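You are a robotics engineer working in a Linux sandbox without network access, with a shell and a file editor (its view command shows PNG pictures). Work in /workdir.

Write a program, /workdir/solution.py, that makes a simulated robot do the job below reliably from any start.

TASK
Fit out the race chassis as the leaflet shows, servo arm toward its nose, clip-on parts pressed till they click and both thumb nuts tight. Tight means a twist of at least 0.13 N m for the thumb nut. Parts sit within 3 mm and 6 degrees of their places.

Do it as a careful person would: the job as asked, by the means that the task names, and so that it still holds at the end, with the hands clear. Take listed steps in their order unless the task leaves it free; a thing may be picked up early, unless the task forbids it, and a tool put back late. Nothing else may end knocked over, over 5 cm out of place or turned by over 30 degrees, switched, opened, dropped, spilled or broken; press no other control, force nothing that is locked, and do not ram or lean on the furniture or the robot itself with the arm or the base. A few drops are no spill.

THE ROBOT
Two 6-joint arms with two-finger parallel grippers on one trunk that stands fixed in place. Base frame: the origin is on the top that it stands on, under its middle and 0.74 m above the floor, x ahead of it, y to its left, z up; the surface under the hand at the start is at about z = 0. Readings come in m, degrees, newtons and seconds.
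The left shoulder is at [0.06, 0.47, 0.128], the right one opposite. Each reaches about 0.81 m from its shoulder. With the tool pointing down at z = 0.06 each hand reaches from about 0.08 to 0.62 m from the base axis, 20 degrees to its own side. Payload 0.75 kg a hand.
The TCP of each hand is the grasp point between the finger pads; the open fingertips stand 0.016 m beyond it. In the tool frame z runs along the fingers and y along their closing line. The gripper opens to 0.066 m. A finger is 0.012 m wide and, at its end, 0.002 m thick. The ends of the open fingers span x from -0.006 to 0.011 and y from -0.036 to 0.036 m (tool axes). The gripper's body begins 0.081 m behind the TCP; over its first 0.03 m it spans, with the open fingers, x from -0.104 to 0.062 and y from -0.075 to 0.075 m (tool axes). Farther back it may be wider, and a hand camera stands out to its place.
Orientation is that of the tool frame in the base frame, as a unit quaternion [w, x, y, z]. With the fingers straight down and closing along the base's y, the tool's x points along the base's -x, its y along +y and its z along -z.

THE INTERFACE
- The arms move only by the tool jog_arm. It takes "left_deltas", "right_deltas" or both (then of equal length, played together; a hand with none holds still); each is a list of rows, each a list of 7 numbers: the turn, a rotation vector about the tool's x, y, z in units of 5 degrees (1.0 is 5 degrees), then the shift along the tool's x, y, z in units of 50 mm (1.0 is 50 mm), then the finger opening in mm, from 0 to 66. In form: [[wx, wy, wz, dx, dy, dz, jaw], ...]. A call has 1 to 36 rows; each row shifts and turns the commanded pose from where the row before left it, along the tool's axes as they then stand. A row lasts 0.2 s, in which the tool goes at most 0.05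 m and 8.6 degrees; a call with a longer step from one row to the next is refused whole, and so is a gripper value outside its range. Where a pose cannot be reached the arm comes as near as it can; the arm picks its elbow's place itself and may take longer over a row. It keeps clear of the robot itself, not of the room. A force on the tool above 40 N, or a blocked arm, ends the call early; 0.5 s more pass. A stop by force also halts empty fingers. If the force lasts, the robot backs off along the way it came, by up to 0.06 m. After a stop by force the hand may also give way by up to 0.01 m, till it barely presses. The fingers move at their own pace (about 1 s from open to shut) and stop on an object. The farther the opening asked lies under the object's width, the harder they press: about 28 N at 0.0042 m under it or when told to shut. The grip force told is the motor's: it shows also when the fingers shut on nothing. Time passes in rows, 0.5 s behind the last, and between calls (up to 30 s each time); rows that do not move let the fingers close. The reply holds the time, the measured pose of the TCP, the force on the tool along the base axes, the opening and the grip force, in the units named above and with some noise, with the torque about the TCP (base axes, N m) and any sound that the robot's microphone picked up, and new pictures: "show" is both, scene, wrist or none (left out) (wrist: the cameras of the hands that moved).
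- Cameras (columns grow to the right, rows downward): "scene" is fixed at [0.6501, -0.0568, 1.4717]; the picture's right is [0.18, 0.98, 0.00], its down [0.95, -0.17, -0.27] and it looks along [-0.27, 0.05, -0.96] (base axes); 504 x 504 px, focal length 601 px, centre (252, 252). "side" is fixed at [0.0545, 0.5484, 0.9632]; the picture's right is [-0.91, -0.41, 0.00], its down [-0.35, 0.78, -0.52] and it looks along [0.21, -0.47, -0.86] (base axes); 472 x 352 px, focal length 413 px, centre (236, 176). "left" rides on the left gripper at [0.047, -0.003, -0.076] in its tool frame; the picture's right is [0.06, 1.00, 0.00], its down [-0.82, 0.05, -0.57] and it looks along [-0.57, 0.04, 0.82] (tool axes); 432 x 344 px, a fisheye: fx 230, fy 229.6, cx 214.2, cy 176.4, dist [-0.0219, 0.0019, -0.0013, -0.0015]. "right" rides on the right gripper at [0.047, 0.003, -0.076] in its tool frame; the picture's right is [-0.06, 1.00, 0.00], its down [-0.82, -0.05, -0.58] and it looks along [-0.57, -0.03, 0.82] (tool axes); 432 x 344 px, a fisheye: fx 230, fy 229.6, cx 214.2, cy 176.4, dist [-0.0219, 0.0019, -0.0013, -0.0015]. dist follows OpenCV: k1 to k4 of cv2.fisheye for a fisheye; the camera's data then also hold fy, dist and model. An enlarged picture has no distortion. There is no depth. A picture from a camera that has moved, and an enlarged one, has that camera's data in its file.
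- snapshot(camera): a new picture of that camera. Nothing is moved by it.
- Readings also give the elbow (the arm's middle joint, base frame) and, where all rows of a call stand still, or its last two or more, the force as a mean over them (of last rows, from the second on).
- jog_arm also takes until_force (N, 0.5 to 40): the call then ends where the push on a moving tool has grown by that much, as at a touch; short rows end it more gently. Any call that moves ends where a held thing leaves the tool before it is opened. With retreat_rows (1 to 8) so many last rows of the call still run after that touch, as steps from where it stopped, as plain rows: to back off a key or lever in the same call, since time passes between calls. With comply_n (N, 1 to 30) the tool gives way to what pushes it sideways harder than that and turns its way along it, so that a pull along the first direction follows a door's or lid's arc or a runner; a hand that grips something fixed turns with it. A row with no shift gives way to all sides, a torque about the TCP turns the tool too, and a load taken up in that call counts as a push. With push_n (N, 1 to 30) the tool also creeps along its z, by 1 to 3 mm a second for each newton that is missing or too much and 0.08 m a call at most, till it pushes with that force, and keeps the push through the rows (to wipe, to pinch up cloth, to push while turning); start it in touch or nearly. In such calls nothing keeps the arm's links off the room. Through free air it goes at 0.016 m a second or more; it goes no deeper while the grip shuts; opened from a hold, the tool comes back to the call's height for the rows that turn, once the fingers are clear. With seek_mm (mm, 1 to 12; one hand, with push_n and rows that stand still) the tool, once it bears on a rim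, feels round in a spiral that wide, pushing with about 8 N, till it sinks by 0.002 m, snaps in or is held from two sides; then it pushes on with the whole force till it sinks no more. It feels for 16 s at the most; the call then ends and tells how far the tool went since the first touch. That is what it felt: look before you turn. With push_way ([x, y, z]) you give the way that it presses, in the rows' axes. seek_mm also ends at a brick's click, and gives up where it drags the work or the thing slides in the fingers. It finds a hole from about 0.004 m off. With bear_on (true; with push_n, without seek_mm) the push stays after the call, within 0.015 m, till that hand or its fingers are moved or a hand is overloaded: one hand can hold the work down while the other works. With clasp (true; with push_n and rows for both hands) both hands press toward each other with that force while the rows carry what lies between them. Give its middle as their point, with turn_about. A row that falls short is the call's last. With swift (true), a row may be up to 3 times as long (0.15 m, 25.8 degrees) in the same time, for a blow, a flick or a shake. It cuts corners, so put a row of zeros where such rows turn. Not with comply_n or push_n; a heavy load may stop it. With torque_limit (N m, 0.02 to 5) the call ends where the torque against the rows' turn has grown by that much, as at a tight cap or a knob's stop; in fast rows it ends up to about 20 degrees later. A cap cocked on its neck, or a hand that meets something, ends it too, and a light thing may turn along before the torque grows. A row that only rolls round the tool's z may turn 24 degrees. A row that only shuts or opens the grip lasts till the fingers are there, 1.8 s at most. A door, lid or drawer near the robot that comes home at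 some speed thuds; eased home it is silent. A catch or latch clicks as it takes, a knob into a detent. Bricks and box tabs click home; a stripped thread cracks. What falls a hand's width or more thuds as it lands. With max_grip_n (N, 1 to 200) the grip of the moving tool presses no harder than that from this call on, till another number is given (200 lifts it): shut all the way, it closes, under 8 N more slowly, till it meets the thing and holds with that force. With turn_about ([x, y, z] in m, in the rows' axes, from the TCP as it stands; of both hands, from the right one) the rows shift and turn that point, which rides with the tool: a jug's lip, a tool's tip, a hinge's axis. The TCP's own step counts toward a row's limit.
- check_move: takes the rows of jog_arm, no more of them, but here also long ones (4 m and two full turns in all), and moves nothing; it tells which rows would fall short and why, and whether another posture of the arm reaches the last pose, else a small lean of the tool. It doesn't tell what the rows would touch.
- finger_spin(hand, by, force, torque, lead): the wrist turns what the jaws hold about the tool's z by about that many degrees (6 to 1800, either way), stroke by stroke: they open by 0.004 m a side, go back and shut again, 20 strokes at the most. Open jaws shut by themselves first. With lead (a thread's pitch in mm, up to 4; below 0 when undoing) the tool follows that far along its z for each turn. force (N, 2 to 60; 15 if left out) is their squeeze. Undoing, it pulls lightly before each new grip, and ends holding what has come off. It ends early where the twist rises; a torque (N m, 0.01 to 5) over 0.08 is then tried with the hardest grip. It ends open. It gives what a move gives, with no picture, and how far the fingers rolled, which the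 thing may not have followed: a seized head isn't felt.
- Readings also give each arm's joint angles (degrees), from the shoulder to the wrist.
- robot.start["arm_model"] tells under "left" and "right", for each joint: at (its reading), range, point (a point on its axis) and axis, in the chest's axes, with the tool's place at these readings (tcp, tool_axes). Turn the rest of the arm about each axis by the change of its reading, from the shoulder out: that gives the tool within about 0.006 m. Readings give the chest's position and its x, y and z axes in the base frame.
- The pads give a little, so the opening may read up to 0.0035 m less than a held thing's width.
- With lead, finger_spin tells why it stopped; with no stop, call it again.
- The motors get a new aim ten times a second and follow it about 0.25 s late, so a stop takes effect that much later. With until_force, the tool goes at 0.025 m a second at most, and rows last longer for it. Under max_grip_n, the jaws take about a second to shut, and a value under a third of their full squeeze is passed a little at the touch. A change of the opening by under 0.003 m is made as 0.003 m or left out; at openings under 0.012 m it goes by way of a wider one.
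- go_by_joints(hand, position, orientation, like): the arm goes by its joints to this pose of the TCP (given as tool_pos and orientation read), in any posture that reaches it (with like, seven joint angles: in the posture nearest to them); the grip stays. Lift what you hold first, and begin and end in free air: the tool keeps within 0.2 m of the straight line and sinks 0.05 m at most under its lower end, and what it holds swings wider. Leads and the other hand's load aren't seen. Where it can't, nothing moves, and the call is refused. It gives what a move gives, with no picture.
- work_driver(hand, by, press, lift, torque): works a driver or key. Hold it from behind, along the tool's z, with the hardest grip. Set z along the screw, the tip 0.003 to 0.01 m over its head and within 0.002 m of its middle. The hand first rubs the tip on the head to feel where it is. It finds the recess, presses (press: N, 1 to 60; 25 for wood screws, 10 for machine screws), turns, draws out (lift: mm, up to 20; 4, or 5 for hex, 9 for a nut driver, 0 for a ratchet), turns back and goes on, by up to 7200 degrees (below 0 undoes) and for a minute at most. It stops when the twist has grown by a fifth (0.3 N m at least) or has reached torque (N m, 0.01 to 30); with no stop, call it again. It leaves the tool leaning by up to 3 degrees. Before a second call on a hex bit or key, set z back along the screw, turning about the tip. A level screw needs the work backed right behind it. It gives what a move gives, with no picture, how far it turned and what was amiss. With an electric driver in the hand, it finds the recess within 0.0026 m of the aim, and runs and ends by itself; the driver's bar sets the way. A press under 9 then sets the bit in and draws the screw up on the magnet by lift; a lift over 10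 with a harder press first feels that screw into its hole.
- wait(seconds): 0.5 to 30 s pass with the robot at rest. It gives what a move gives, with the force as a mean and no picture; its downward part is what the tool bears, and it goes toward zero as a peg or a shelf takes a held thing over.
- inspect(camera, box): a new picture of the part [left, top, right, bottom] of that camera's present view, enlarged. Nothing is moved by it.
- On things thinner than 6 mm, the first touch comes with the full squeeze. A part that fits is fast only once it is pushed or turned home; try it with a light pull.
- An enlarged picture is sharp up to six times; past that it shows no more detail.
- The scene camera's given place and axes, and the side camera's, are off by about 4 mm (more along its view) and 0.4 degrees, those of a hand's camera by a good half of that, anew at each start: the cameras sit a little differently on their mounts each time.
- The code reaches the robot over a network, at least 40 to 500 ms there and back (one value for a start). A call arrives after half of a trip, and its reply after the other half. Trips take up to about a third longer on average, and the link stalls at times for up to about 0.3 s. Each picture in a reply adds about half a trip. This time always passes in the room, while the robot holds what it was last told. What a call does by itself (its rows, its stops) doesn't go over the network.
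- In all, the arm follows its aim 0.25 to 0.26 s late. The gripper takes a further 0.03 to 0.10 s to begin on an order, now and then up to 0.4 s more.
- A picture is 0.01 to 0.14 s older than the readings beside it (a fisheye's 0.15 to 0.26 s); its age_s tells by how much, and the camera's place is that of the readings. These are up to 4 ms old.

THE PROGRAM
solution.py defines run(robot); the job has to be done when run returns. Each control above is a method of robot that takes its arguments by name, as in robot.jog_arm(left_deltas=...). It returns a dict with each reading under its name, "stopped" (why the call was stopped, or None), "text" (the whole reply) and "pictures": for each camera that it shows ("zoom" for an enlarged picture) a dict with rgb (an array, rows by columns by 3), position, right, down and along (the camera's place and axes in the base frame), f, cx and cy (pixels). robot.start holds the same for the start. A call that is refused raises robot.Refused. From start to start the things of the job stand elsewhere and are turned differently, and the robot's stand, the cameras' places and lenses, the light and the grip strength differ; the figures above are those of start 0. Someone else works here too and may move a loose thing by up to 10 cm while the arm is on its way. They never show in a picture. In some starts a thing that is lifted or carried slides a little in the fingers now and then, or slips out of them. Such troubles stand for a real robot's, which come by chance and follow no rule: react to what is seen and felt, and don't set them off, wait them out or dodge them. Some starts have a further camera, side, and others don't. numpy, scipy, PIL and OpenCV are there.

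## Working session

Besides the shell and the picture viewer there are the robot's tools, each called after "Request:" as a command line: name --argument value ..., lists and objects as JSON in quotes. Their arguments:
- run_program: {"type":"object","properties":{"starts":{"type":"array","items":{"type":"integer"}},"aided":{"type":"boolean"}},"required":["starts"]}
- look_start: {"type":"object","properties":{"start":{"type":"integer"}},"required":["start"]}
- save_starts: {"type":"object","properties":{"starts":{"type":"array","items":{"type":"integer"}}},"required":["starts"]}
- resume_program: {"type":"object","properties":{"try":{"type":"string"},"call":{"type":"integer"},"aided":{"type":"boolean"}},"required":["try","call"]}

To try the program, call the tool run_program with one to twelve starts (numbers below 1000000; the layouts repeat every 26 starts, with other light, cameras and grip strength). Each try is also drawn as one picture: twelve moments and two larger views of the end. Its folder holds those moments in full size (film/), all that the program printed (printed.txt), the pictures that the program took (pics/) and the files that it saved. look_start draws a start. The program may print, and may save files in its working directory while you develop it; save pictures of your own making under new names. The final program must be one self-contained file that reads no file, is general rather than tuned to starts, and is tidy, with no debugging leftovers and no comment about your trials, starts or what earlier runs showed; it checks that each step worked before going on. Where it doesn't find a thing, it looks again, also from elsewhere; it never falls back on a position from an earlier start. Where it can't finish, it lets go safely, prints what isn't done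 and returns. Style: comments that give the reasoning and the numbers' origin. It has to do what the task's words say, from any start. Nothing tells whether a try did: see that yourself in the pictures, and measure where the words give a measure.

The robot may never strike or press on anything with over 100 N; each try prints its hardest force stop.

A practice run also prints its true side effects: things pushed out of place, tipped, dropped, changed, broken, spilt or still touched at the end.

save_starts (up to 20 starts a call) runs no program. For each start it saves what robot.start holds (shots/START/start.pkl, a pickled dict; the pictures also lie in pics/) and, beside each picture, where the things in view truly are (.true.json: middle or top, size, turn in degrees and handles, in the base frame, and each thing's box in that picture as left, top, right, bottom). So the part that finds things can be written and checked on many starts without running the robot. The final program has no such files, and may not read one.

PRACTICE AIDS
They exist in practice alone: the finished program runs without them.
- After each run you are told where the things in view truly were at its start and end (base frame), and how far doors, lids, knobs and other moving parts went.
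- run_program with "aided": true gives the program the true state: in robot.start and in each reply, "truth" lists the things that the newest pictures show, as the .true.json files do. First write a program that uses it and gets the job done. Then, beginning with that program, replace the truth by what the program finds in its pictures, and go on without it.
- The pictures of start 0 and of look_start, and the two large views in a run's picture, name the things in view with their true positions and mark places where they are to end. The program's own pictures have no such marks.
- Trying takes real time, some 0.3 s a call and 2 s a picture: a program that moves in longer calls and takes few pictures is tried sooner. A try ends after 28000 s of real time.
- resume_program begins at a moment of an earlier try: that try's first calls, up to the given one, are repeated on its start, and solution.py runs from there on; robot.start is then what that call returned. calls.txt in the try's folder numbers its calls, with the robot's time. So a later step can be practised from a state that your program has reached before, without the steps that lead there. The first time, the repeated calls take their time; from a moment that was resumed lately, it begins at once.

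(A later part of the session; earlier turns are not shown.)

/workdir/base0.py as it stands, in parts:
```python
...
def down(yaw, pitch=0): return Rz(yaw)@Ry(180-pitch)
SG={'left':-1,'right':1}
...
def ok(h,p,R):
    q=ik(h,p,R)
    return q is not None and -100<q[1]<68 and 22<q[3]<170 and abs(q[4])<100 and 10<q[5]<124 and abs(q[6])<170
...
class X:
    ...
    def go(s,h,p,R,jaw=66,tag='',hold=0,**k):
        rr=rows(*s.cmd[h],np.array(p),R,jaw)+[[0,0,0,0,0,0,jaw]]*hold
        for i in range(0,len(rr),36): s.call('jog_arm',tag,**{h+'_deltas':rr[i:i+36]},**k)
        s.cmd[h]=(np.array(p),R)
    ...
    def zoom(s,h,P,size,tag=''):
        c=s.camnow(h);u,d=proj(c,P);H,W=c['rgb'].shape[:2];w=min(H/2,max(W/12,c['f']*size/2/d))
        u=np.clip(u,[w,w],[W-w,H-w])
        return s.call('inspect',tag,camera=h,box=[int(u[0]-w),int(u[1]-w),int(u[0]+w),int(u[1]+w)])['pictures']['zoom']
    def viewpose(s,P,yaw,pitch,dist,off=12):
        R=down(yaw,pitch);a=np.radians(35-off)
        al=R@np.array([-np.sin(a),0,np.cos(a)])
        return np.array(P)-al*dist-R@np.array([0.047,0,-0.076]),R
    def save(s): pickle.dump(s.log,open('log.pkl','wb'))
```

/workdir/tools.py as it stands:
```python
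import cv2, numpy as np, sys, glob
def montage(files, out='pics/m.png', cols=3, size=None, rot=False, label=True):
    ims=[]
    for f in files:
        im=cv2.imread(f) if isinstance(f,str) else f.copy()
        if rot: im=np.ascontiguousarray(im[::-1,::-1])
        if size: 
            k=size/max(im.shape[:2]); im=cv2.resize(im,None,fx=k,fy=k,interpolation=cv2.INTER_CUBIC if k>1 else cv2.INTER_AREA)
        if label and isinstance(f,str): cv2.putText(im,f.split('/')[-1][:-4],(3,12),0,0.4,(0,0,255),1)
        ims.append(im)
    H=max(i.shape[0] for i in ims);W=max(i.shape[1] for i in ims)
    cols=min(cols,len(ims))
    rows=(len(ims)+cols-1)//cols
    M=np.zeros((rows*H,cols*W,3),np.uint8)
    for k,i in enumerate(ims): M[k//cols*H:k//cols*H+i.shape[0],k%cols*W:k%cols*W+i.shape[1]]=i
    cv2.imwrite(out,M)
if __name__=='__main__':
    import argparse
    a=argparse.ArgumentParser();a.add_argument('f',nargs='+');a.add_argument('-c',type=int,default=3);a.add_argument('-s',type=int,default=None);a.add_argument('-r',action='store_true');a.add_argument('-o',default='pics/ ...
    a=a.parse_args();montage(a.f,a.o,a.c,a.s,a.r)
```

View /workdir/pics/m.png

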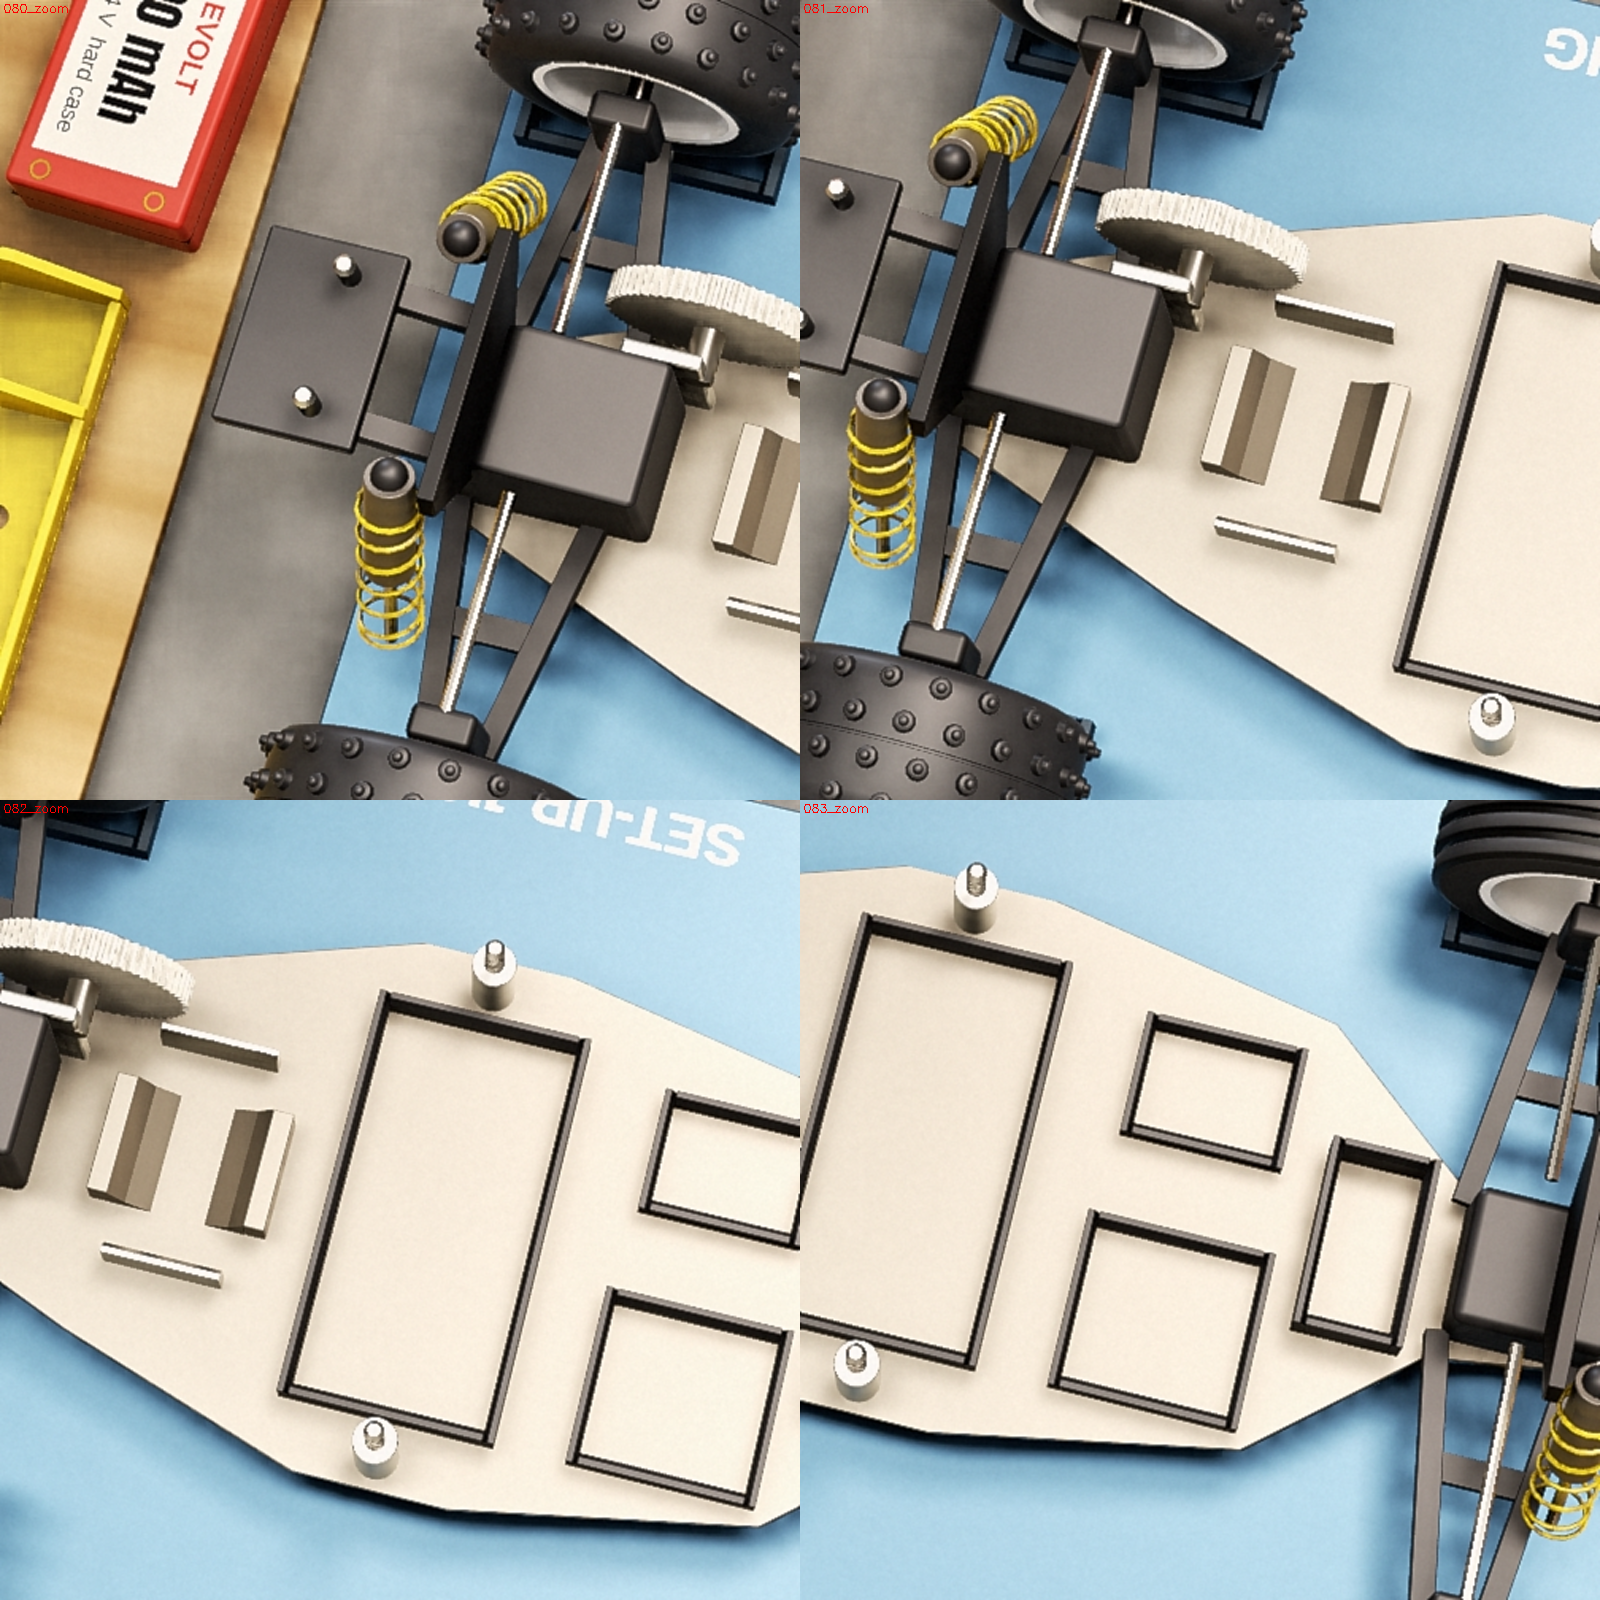

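```bash
cd /workdir
cat base0.py > solution.py; cat >> solution.py <<'E'
import time
def run(robot):
    t0=time.time()
    x=X(robot)
    T=robot.start['truth']
    x.go('right',[0.3,-0.35,0.25],down(0))
    x.go('left',[0.3,0.35,0.25],down(0))
    for th in T:
        n=th['name']
        if n in('race chassis','set-up jig') or 'board' in n: continue
        P=np.array(th['centre']);h='left' if P[1]>0 else 'right'
        size=max(th['size'])*1.35+0.025
        d=P[:2]-[0.06,-0.47*SG[h]];a=np.degrees(np.arctan2(d[1],d[0]))
        dist=0.2 if size<0.13 else 0.24
        for yaw,pitch in ((a,-18),(a,20),(a-90,15),(a-160,15),(a+100,15)):
            p,R=x.viewpose(P,yaw,pitch,dist,10)
            if not ok(h,p,R): print('skip',n,yaw,pitch);continue
            if np.degrees(np.linalg.norm(Rot.from_matrix(x.cmd[h][1].T@R).as_rotvec()))>100 and abs(yaw-a)>95 or yaw==a and pitch<0:
                x.go(h,x.cmd[h][0],down(a))
            x.go(h,p,R)
            x.zoom(h,P,size,tag=n)
    x.save();print(time.time()-t0)
E
```

```text
(no output)
```

Request:
run_program --starts '[0]' --aided true

```text
start 0: the program ran to its end; ended at 268 s after 162 calls; force stops 1, the hardest at 44 N; side effects: racer jig was pushed out of place; picture: runs/008_start0/film.png
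truly, at the start (base frame, m): steering servo middle [0.257, 0.241, 0.028], turned 24.0 degrees; radio receiver middle [0.286, 0.314, 0.014], turned -117.0 degrees; speed controller middle [0.524, 0.297, 0.016], turned -174.0 degrees; brushless motor middle [0.235, -0.381, 0.024], turned -89.0 degrees; race battery middle [0.251, -0.297, 0.019], turned -89.0 degrees; battery brace middle [0.449, -0.406, 0.014], turned 69.0 degrees; buggy wing middle [0.455, -0.309, 0.02], turned 98.0 degrees; servo arm middle [0.451, 0.237, 0.013], turned -45.0 degrees; receiver cover middle [0.276, 0.388, 0.016], turned 85.0 degrees; cooling fan middle [0.463, 0.385, 0.012], turned 95.0 degrees; heat sink middle [0.331, -0.398, 0.022], turned 128.0 degrees; thumb nut middle [0.512, 0.247, 0.013], turned -73.0 degrees; thumb nut middle [0.438, 0.295, 0.013], turned -30.0 degrees; wing clamp middle [0.363, 0.274, 0.013], turned -139.0 degrees; race chassis middle [0.375, -0.015, 0.052], turned -90.0 degrees; set-up jig middle [0.375, -0.004, 0.007], turned -90.0 degrees
truly, at the end (base frame, m): steering servo middle [0.208, 0.263, 0.01], turned -144.0 degrees; radio receiver middle [0.271, 0.337, 0.014], turned -116.0 degrees; speed controller middle [0.521, 0.308, 0.014], turned 166.0 degrees; brushless motor middle [0.235, -0.381, 0.024], turned -89.0 degrees; race battery middle [0.251, -0.297, 0.019], turned -89.0 degrees; battery brace middle [0.449, -0.406, 0.014], turned 69.0 degrees; buggy wing middle [0.455, -0.309, 0.02], turned 98.0 degrees; servo arm middle [0.438, 0.264, 0.013], turned -44.0 degrees; receiver cover middle [0.259, 0.414, 0.015], turned 89.0 degrees; cooling fan middle [0.446, 0.412, 0.012], turned 96.0 degrees; heat sink middle [0.331, -0.398,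 0.022], turned 128.0 degrees; thumb nut middle [0.498, 0.275, 0.013], turned -72.0 degrees; thumb nut middle [0.423, 0.321, 0.013], turned -28.0 degrees; wing clamp middle [0.35, 0.298, 0.013], turned -137.0 degrees; race chassis middle [0.333, 0.059, 0.052], turned -86.0 degrees; set-up jig middle [0.333, 0.066, 0.007], turned -86.0 degrees
skip speed controller -180.44771014752874 15
STOP  stopped in row 12 (left hand): the arm was blocked (hand on something outside); the commanded pose is now the measured one
skip thumb nut -186.26001885303276 15
STOP  stopped in row 5 (left hand): the force on the tool passed its limit at 44 N (the readings are from after the stop); the commanded pose is now the measured one
108.03729200363159
```

```bash
cd /workdir; cat > showlog.py <<'E'
import pickle,sys,cv2,numpy as np
from tools import montage
def pics(run,tags):
    L=pickle.load(open(run+'/log.pkl','rb'));out=[]
    for i,e in enumerate(L[1:],1):
        if e[0] in('inspect','snapshot') and any(t in e[1] for t in tags):
            c=list(e[3]['pictures'].values())[0];im=np.ascontiguousarray(c['rgb'][::-1,::-1,::-1]);cv2.putText(im,f'{i} {e[1]}',(3,14),0,0.5,(0,0,255),1);out.append(im)
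    return out
if __name__=='__main__':
    montage(pics(sys.argv[1],sys.argv[4:]),cols=int(sys.argv[2]),size=int(sys.argv[3]))
E
python3 showlog.py runs/008_start0 5 400 servo "radio" motor; cp pics/m.png pics/m2.png;  python3 showlog.py runs/008_start0 5 400 speed battery buggy
```

```text
(no output)
```

View /workdir/pics/m2.png

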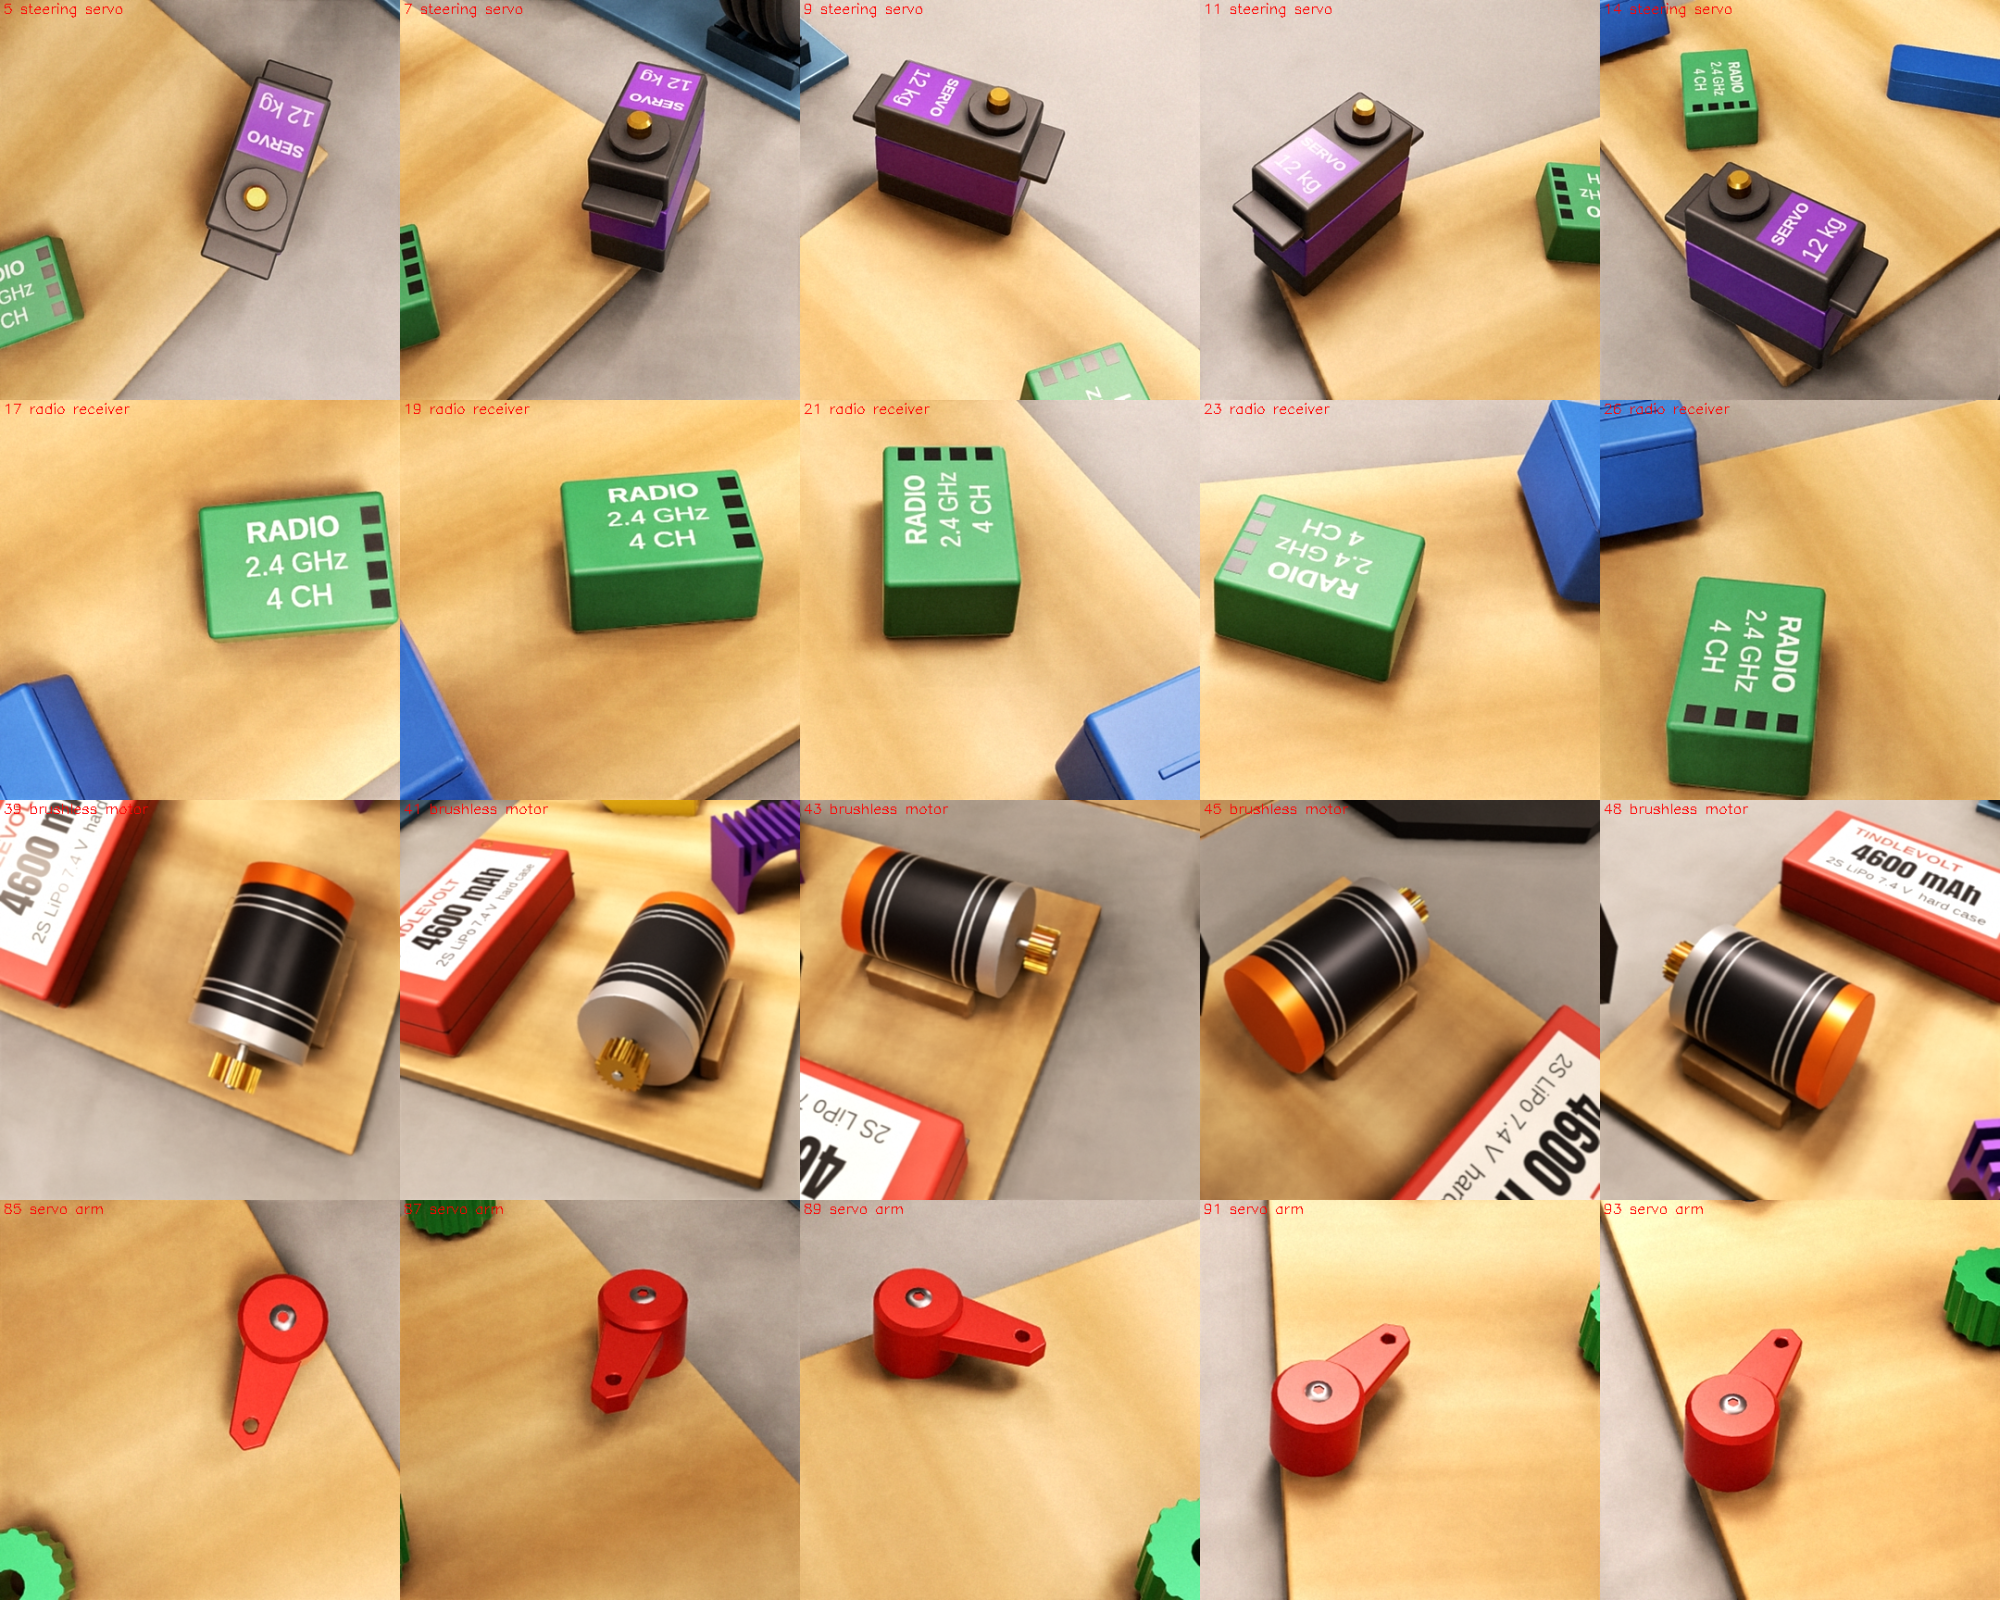

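View /workdir/pics/m.png

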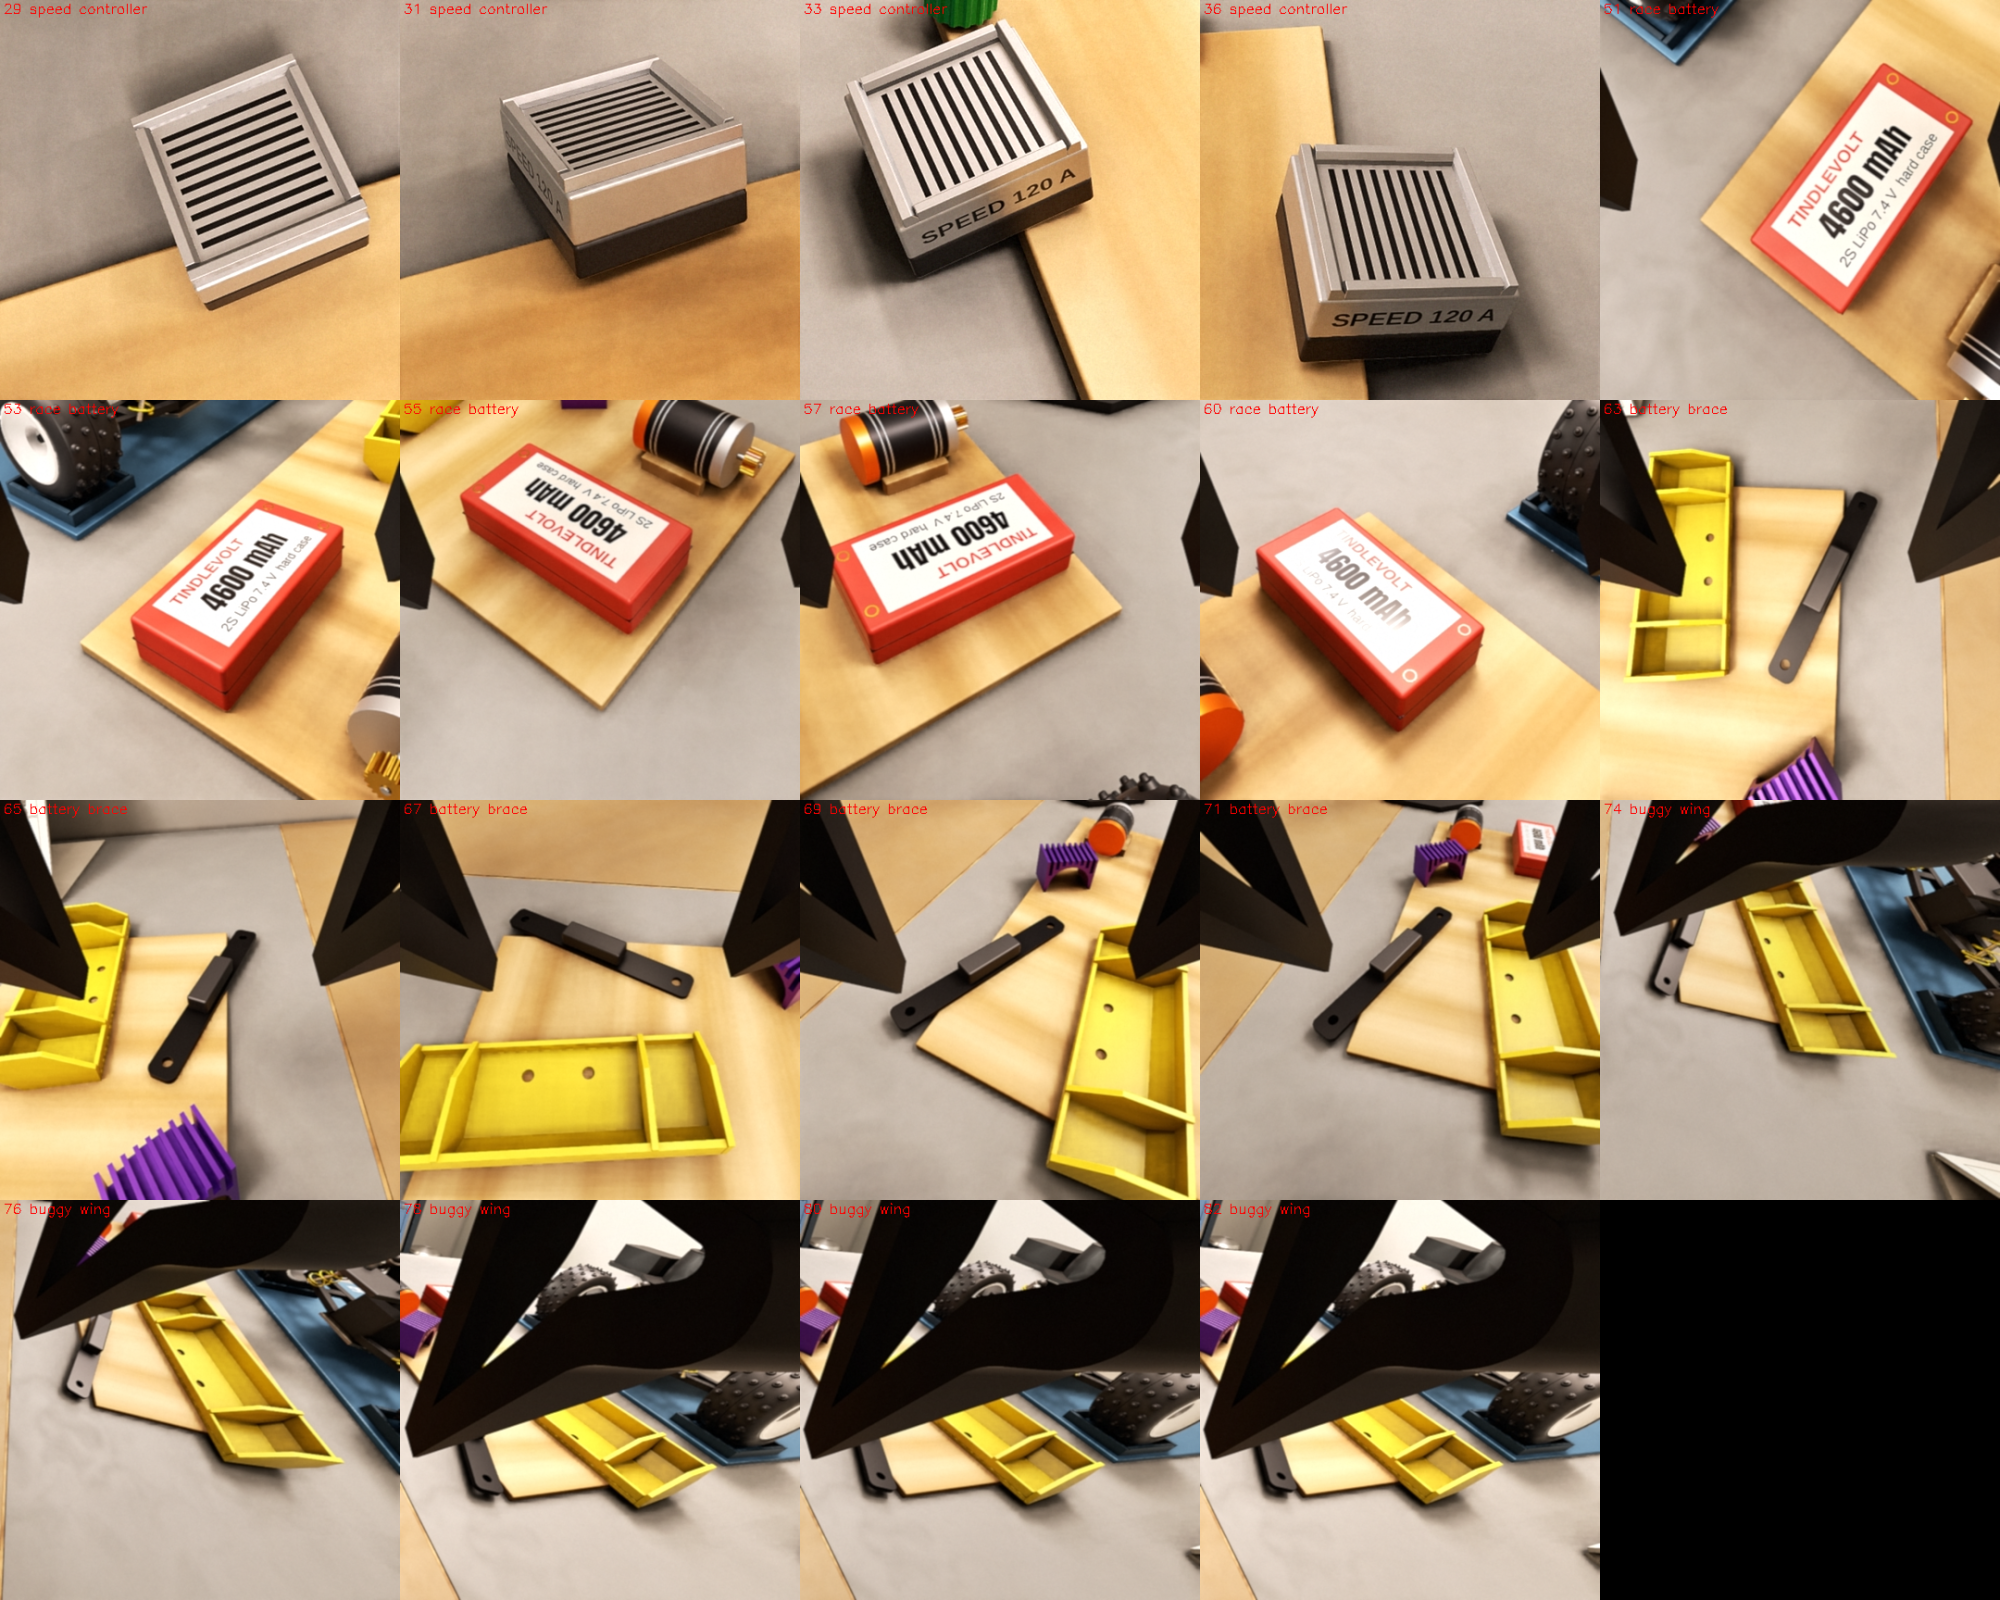

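```bash
cd /workdir; python3 - <<'E'
import pickle,numpy as np
L=pickle.load(open('runs/008_start0/log.pkl','rb'))
for i,e in enumerate(L[1:],1):
    if e[0]=='jog_arm':
        t=[l for l in e[3]['text'].split('\n') if not l.startswith(('left_','right_','chest','clock','left joints','right joints'))]
        h='left' if 'left_deltas' in e[2] else 'right'
        if t and i<130: print(i,h,t,e[3][h+'_joint angles'],e[3][h+'_tool_pos'])
print([k for k in L[70][3]])
E
python3 showlog.py runs/008_start0 5 330 cover fan heat nut clamp
```

```text
70 right ['right hand out of reach, approached as far as the arm can: row 3 (row 3: joint 6 at its end (1 is at the shoulder); short by 0.009 m and 7.0 degrees)'] [11.3, 36.4, 0.0, 57.6, -0.1, 102.6, 175.2] [0.5193, -0.3791, 0.1219]
72 right ['right hand out of reach, approached as far as the arm can: row 1 (row 1: joint 6 at its end (1 is at the shoulder); short by 0.001 m and 7.0 degrees)'] [11.2, 36.4, 0.0, 57.7, -0.1, 102.6, 175.2] [0.519, -0.3795, 0.1216]
75 right ['right hand out of reach, approached as far as the arm can: row 3 (row 3: the arm is stretched; short by 0.014 m and 5.0 degrees)'] [-7.4, 55.7, 0.0, 16.8, -4.8, 121.8, 154.9] [0.5719, -0.5507, 0.1451]
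77 right ['right hand out of reach, approached as far as the arm can: row 4 (row 4: joint 6 at its end (1 is at the shoulder); short by 0.007 m and 6.0 degrees)'] [-13.2, 48.5, 0.0, 35.7, 1.8, 113.2, 175.2] [0.5506, -0.5797, 0.1222]
79 right ['right hand out of reach, approached as far as the arm can: row 1 (row 1: joint 6 at its end (1 is at the shoulder); short by 0.009 m and 8.0 degrees)'] [-13.4, 48.4, 0.0, 35.4, 1.8, 113.2, 175.2] [0.5515, -0.581, 0.1239]
81 right ['right hand out of reach, approached as far as the arm can: row 1 (row 1: joint 6 at its end (1 is at the shoulder); short by 0.01 m and 8.0 degrees)'] [-13.5, 48.3, 0.0, 35.4, 1.9, 113.1, 175.2] [0.5512, -0.5821, 0.1248]
92 left ['left hand out of reach, approached as far as the arm can: row 3 (row 3: joint 6 at its end (1 is at the shoulder); short by 0.007 m and 8.0 degrees)'] [29.2, 48.8, 0.0, 41.6, 1.7, 106.6, -175.0] [0.4997, 0.2181, 0.0877]
94 left ['left hand out of reach, approached as far as the arm can: row 1 (row 1: joint 6 at its end (1 is at the shoulder); short by 0.001 m and 7.0 degrees)'] [29.2, 48.8, 0.0, 41.6, 1.7, 106.6, -175.1] [0.4989, 0.2178, 0.0882]
95 left ['left hand out of reach, approached as far as the arm can: row 1 (row 1: the arm is stretched; short by 0.003 m and 0.0 degrees)'] [31.0, 60.0, 0.0, 14.6, 1.3, 117.0, -173.0] [0.5196, 0.1892, 0.1102]
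97 left ['left hand out of reach, approached as far as the arm can: row 1 (row 1: the arm is stretched; short by 0.016 m and 8.0 degrees)'] [31.2, 61.1, 0.0, 14.0, 1.5, 117.7, -173.0] [0.5167, 0.1871, 0.1032]
99 left ['left hand out of reach, approached as far as the arm can: row 1 (row 1: joint 3, 6 at its end (1 is at the shoulder); short by 0.003 m and 5.0 degrees)'] [31.6, 58.9, 0.0, 20.6, 0.4, 114.3, -175.6] [0.5152, 0.189, 0.0924]
101 left ['left hand out of reach, approached as far as the arm can: row 1 (row 1: joint 6 at its end (1 is at the shoulder); short by 0.006 m and 8.0 degrees)'] [31.7, 57.9, 0.0, 21.3, 0.7, 113.7, -175.3] [0.5143, 0.1862, 0.0986]
106 left ['stops so far: 1', 'stopped in row 12 (left hand): the arm was blocked (hand on something outside); the commanded pose is now the measured one'] [40.9, 23.7, 0.0, 83.6, -3.3, 71.1, 20.0] [0.4199, 0.1718, 0.0898]
107 left ['left hand out of reach, approached as far as the arm can: row 4 (row 4: the arm is stretched; short by 0.02 m and 2.0 degrees)', 'stops so far: 1'] [32.4, 56.4, 0.0, 18.0, 0.1, 110.9, 9.2] [0.5271, 0.1729, 0.127]
109 left ['stops so far: 1'] [35.2, 17.5, 0.0, 105.4, -17.8, 30.1, 27.4] [0.4797, 0.2111, 0.059]
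111 left ['stops so far: 1'] [19.6, 34.5, 0.0, 66.8, 14.6, 68.7, -97.1] [0.561, 0.2413, 0.0916]
113 left ['left hand out of reach, approached as far as the arm can: row 6 (row 6: the arm is stretched; short by 0.006 m and 6.0 degrees)', 'stops so far: 1'] [23.3, 60.0, 0.0, 16.0, 9.8, 101.6, -127.4] [0.587, 0.2066, 0.1021]
115 left ['stops so far: 1'] [27.4, 43.6, 0.0, 48.3, -2.9, 77.3, 35.1] [0.5861, 0.2081, 0.0983]
116 left ['left hand out of reach, approached as far as the arm can: row 10 (row 10: the arm is stretched; short by 0.009 m and 8.0 degrees)', 'stops so far: 1'] [36.1, 60.2, 0.0, 14.7, -14.8, 99.2, 112.1] [0.5734, 0.1585, 0.111]
118 right ['right hand out of reach, approached as far as the arm can: row 1 (row 1: joint 6 at its end (1 is at the shoulder); short by 0.001 m and 7.0 degrees)', 'stops so far: 1'] [-13.7, 47.3, 0.0, 35.4, 1.9, 113.0, 175.2] [0.5514, -0.5835, 0.1341]
119 right ['right hand out of reach, approached as far as the arm can: row 1 (row 1: joint 6 at its end (1 is at the shoulder); short by 0.007 m and 1.0 degrees)', 'stops so far: 1'] [-14.1, 57.4, 0.0, 16.4, 2.1, 118.6, 175.3] [0.5752, -0.5926, 0.1286]
121 right ['right hand out of reach, approached as far as the arm can: row 1 (row 1: joint 6 at its end (1 is at the shoulder); short by 0.015 m and 8.0 degrees)', 'stops so far: 1'] [-14.1, 57.4, 0.0, 15.8, 2.1, 118.6, 175.3] [0.5766, -0.5929, 0.1306]
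123 right ['right hand out of reach, approached as far as the arm can: row 1 (row 1: joint 6 at its end (1 is at the shoulder); short by 0.006 m and 7.0 degrees)', 'stops so far: 1'] [-14.1, 57.3, 0.0, 16.7, 2.1, 118.3, 175.3] [0.576, -0.5927, 0.1271]
125 right ['right hand out of reach, approached as far as the arm can: row 1 (row 1: joint 6 at its end (1 is at the shoulder); short by 0.007 m and 8.0 degrees)', 'stops so far: 1'] [-14.2, 56.4, 0.0, 21.0, 2.1, 116.1, 175.2] [0.5743, -0.5938, 0.1158]
127 right ['right hand out of reach, approached as far as the arm can: row 1 (row 1: joint 6 at its end (1 is at the shoulder); short by 0.006 m and 8.0 degrees)', 'stops so far: 1'] [-14.4, 56.0, 0.0, 22.2, 2.1, 115.2, 175.2] [0.5743, -0.5949, 0.1133]
129 left ['stops so far: 1'] [32.7, 48.1, 0.0, 41.0, 0.9, 82.1, -4.9] [0.5581, 0.1471, 0.0913]
['stopped', 'text', 'clock', 'left_tool_pos', 'left_orientation', 'left_contact_force', 'left_ft_torque', 'left_gripper_width', 'left_grip_force', 'left_joint angles', 'left_elbow', 'right_tool_pos', 'right_orientation', 'right_contact_force', 'right_ft_torque', 'right_gripper_width', 'right_grip_force', 'right_joint angles', 'right_elbow', 'right hand out of reach, approached as far as the arm can', "right joints allow a turn about the tool's z of", 'chest position', 'chest axes', 'truth', 'pictures']
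```

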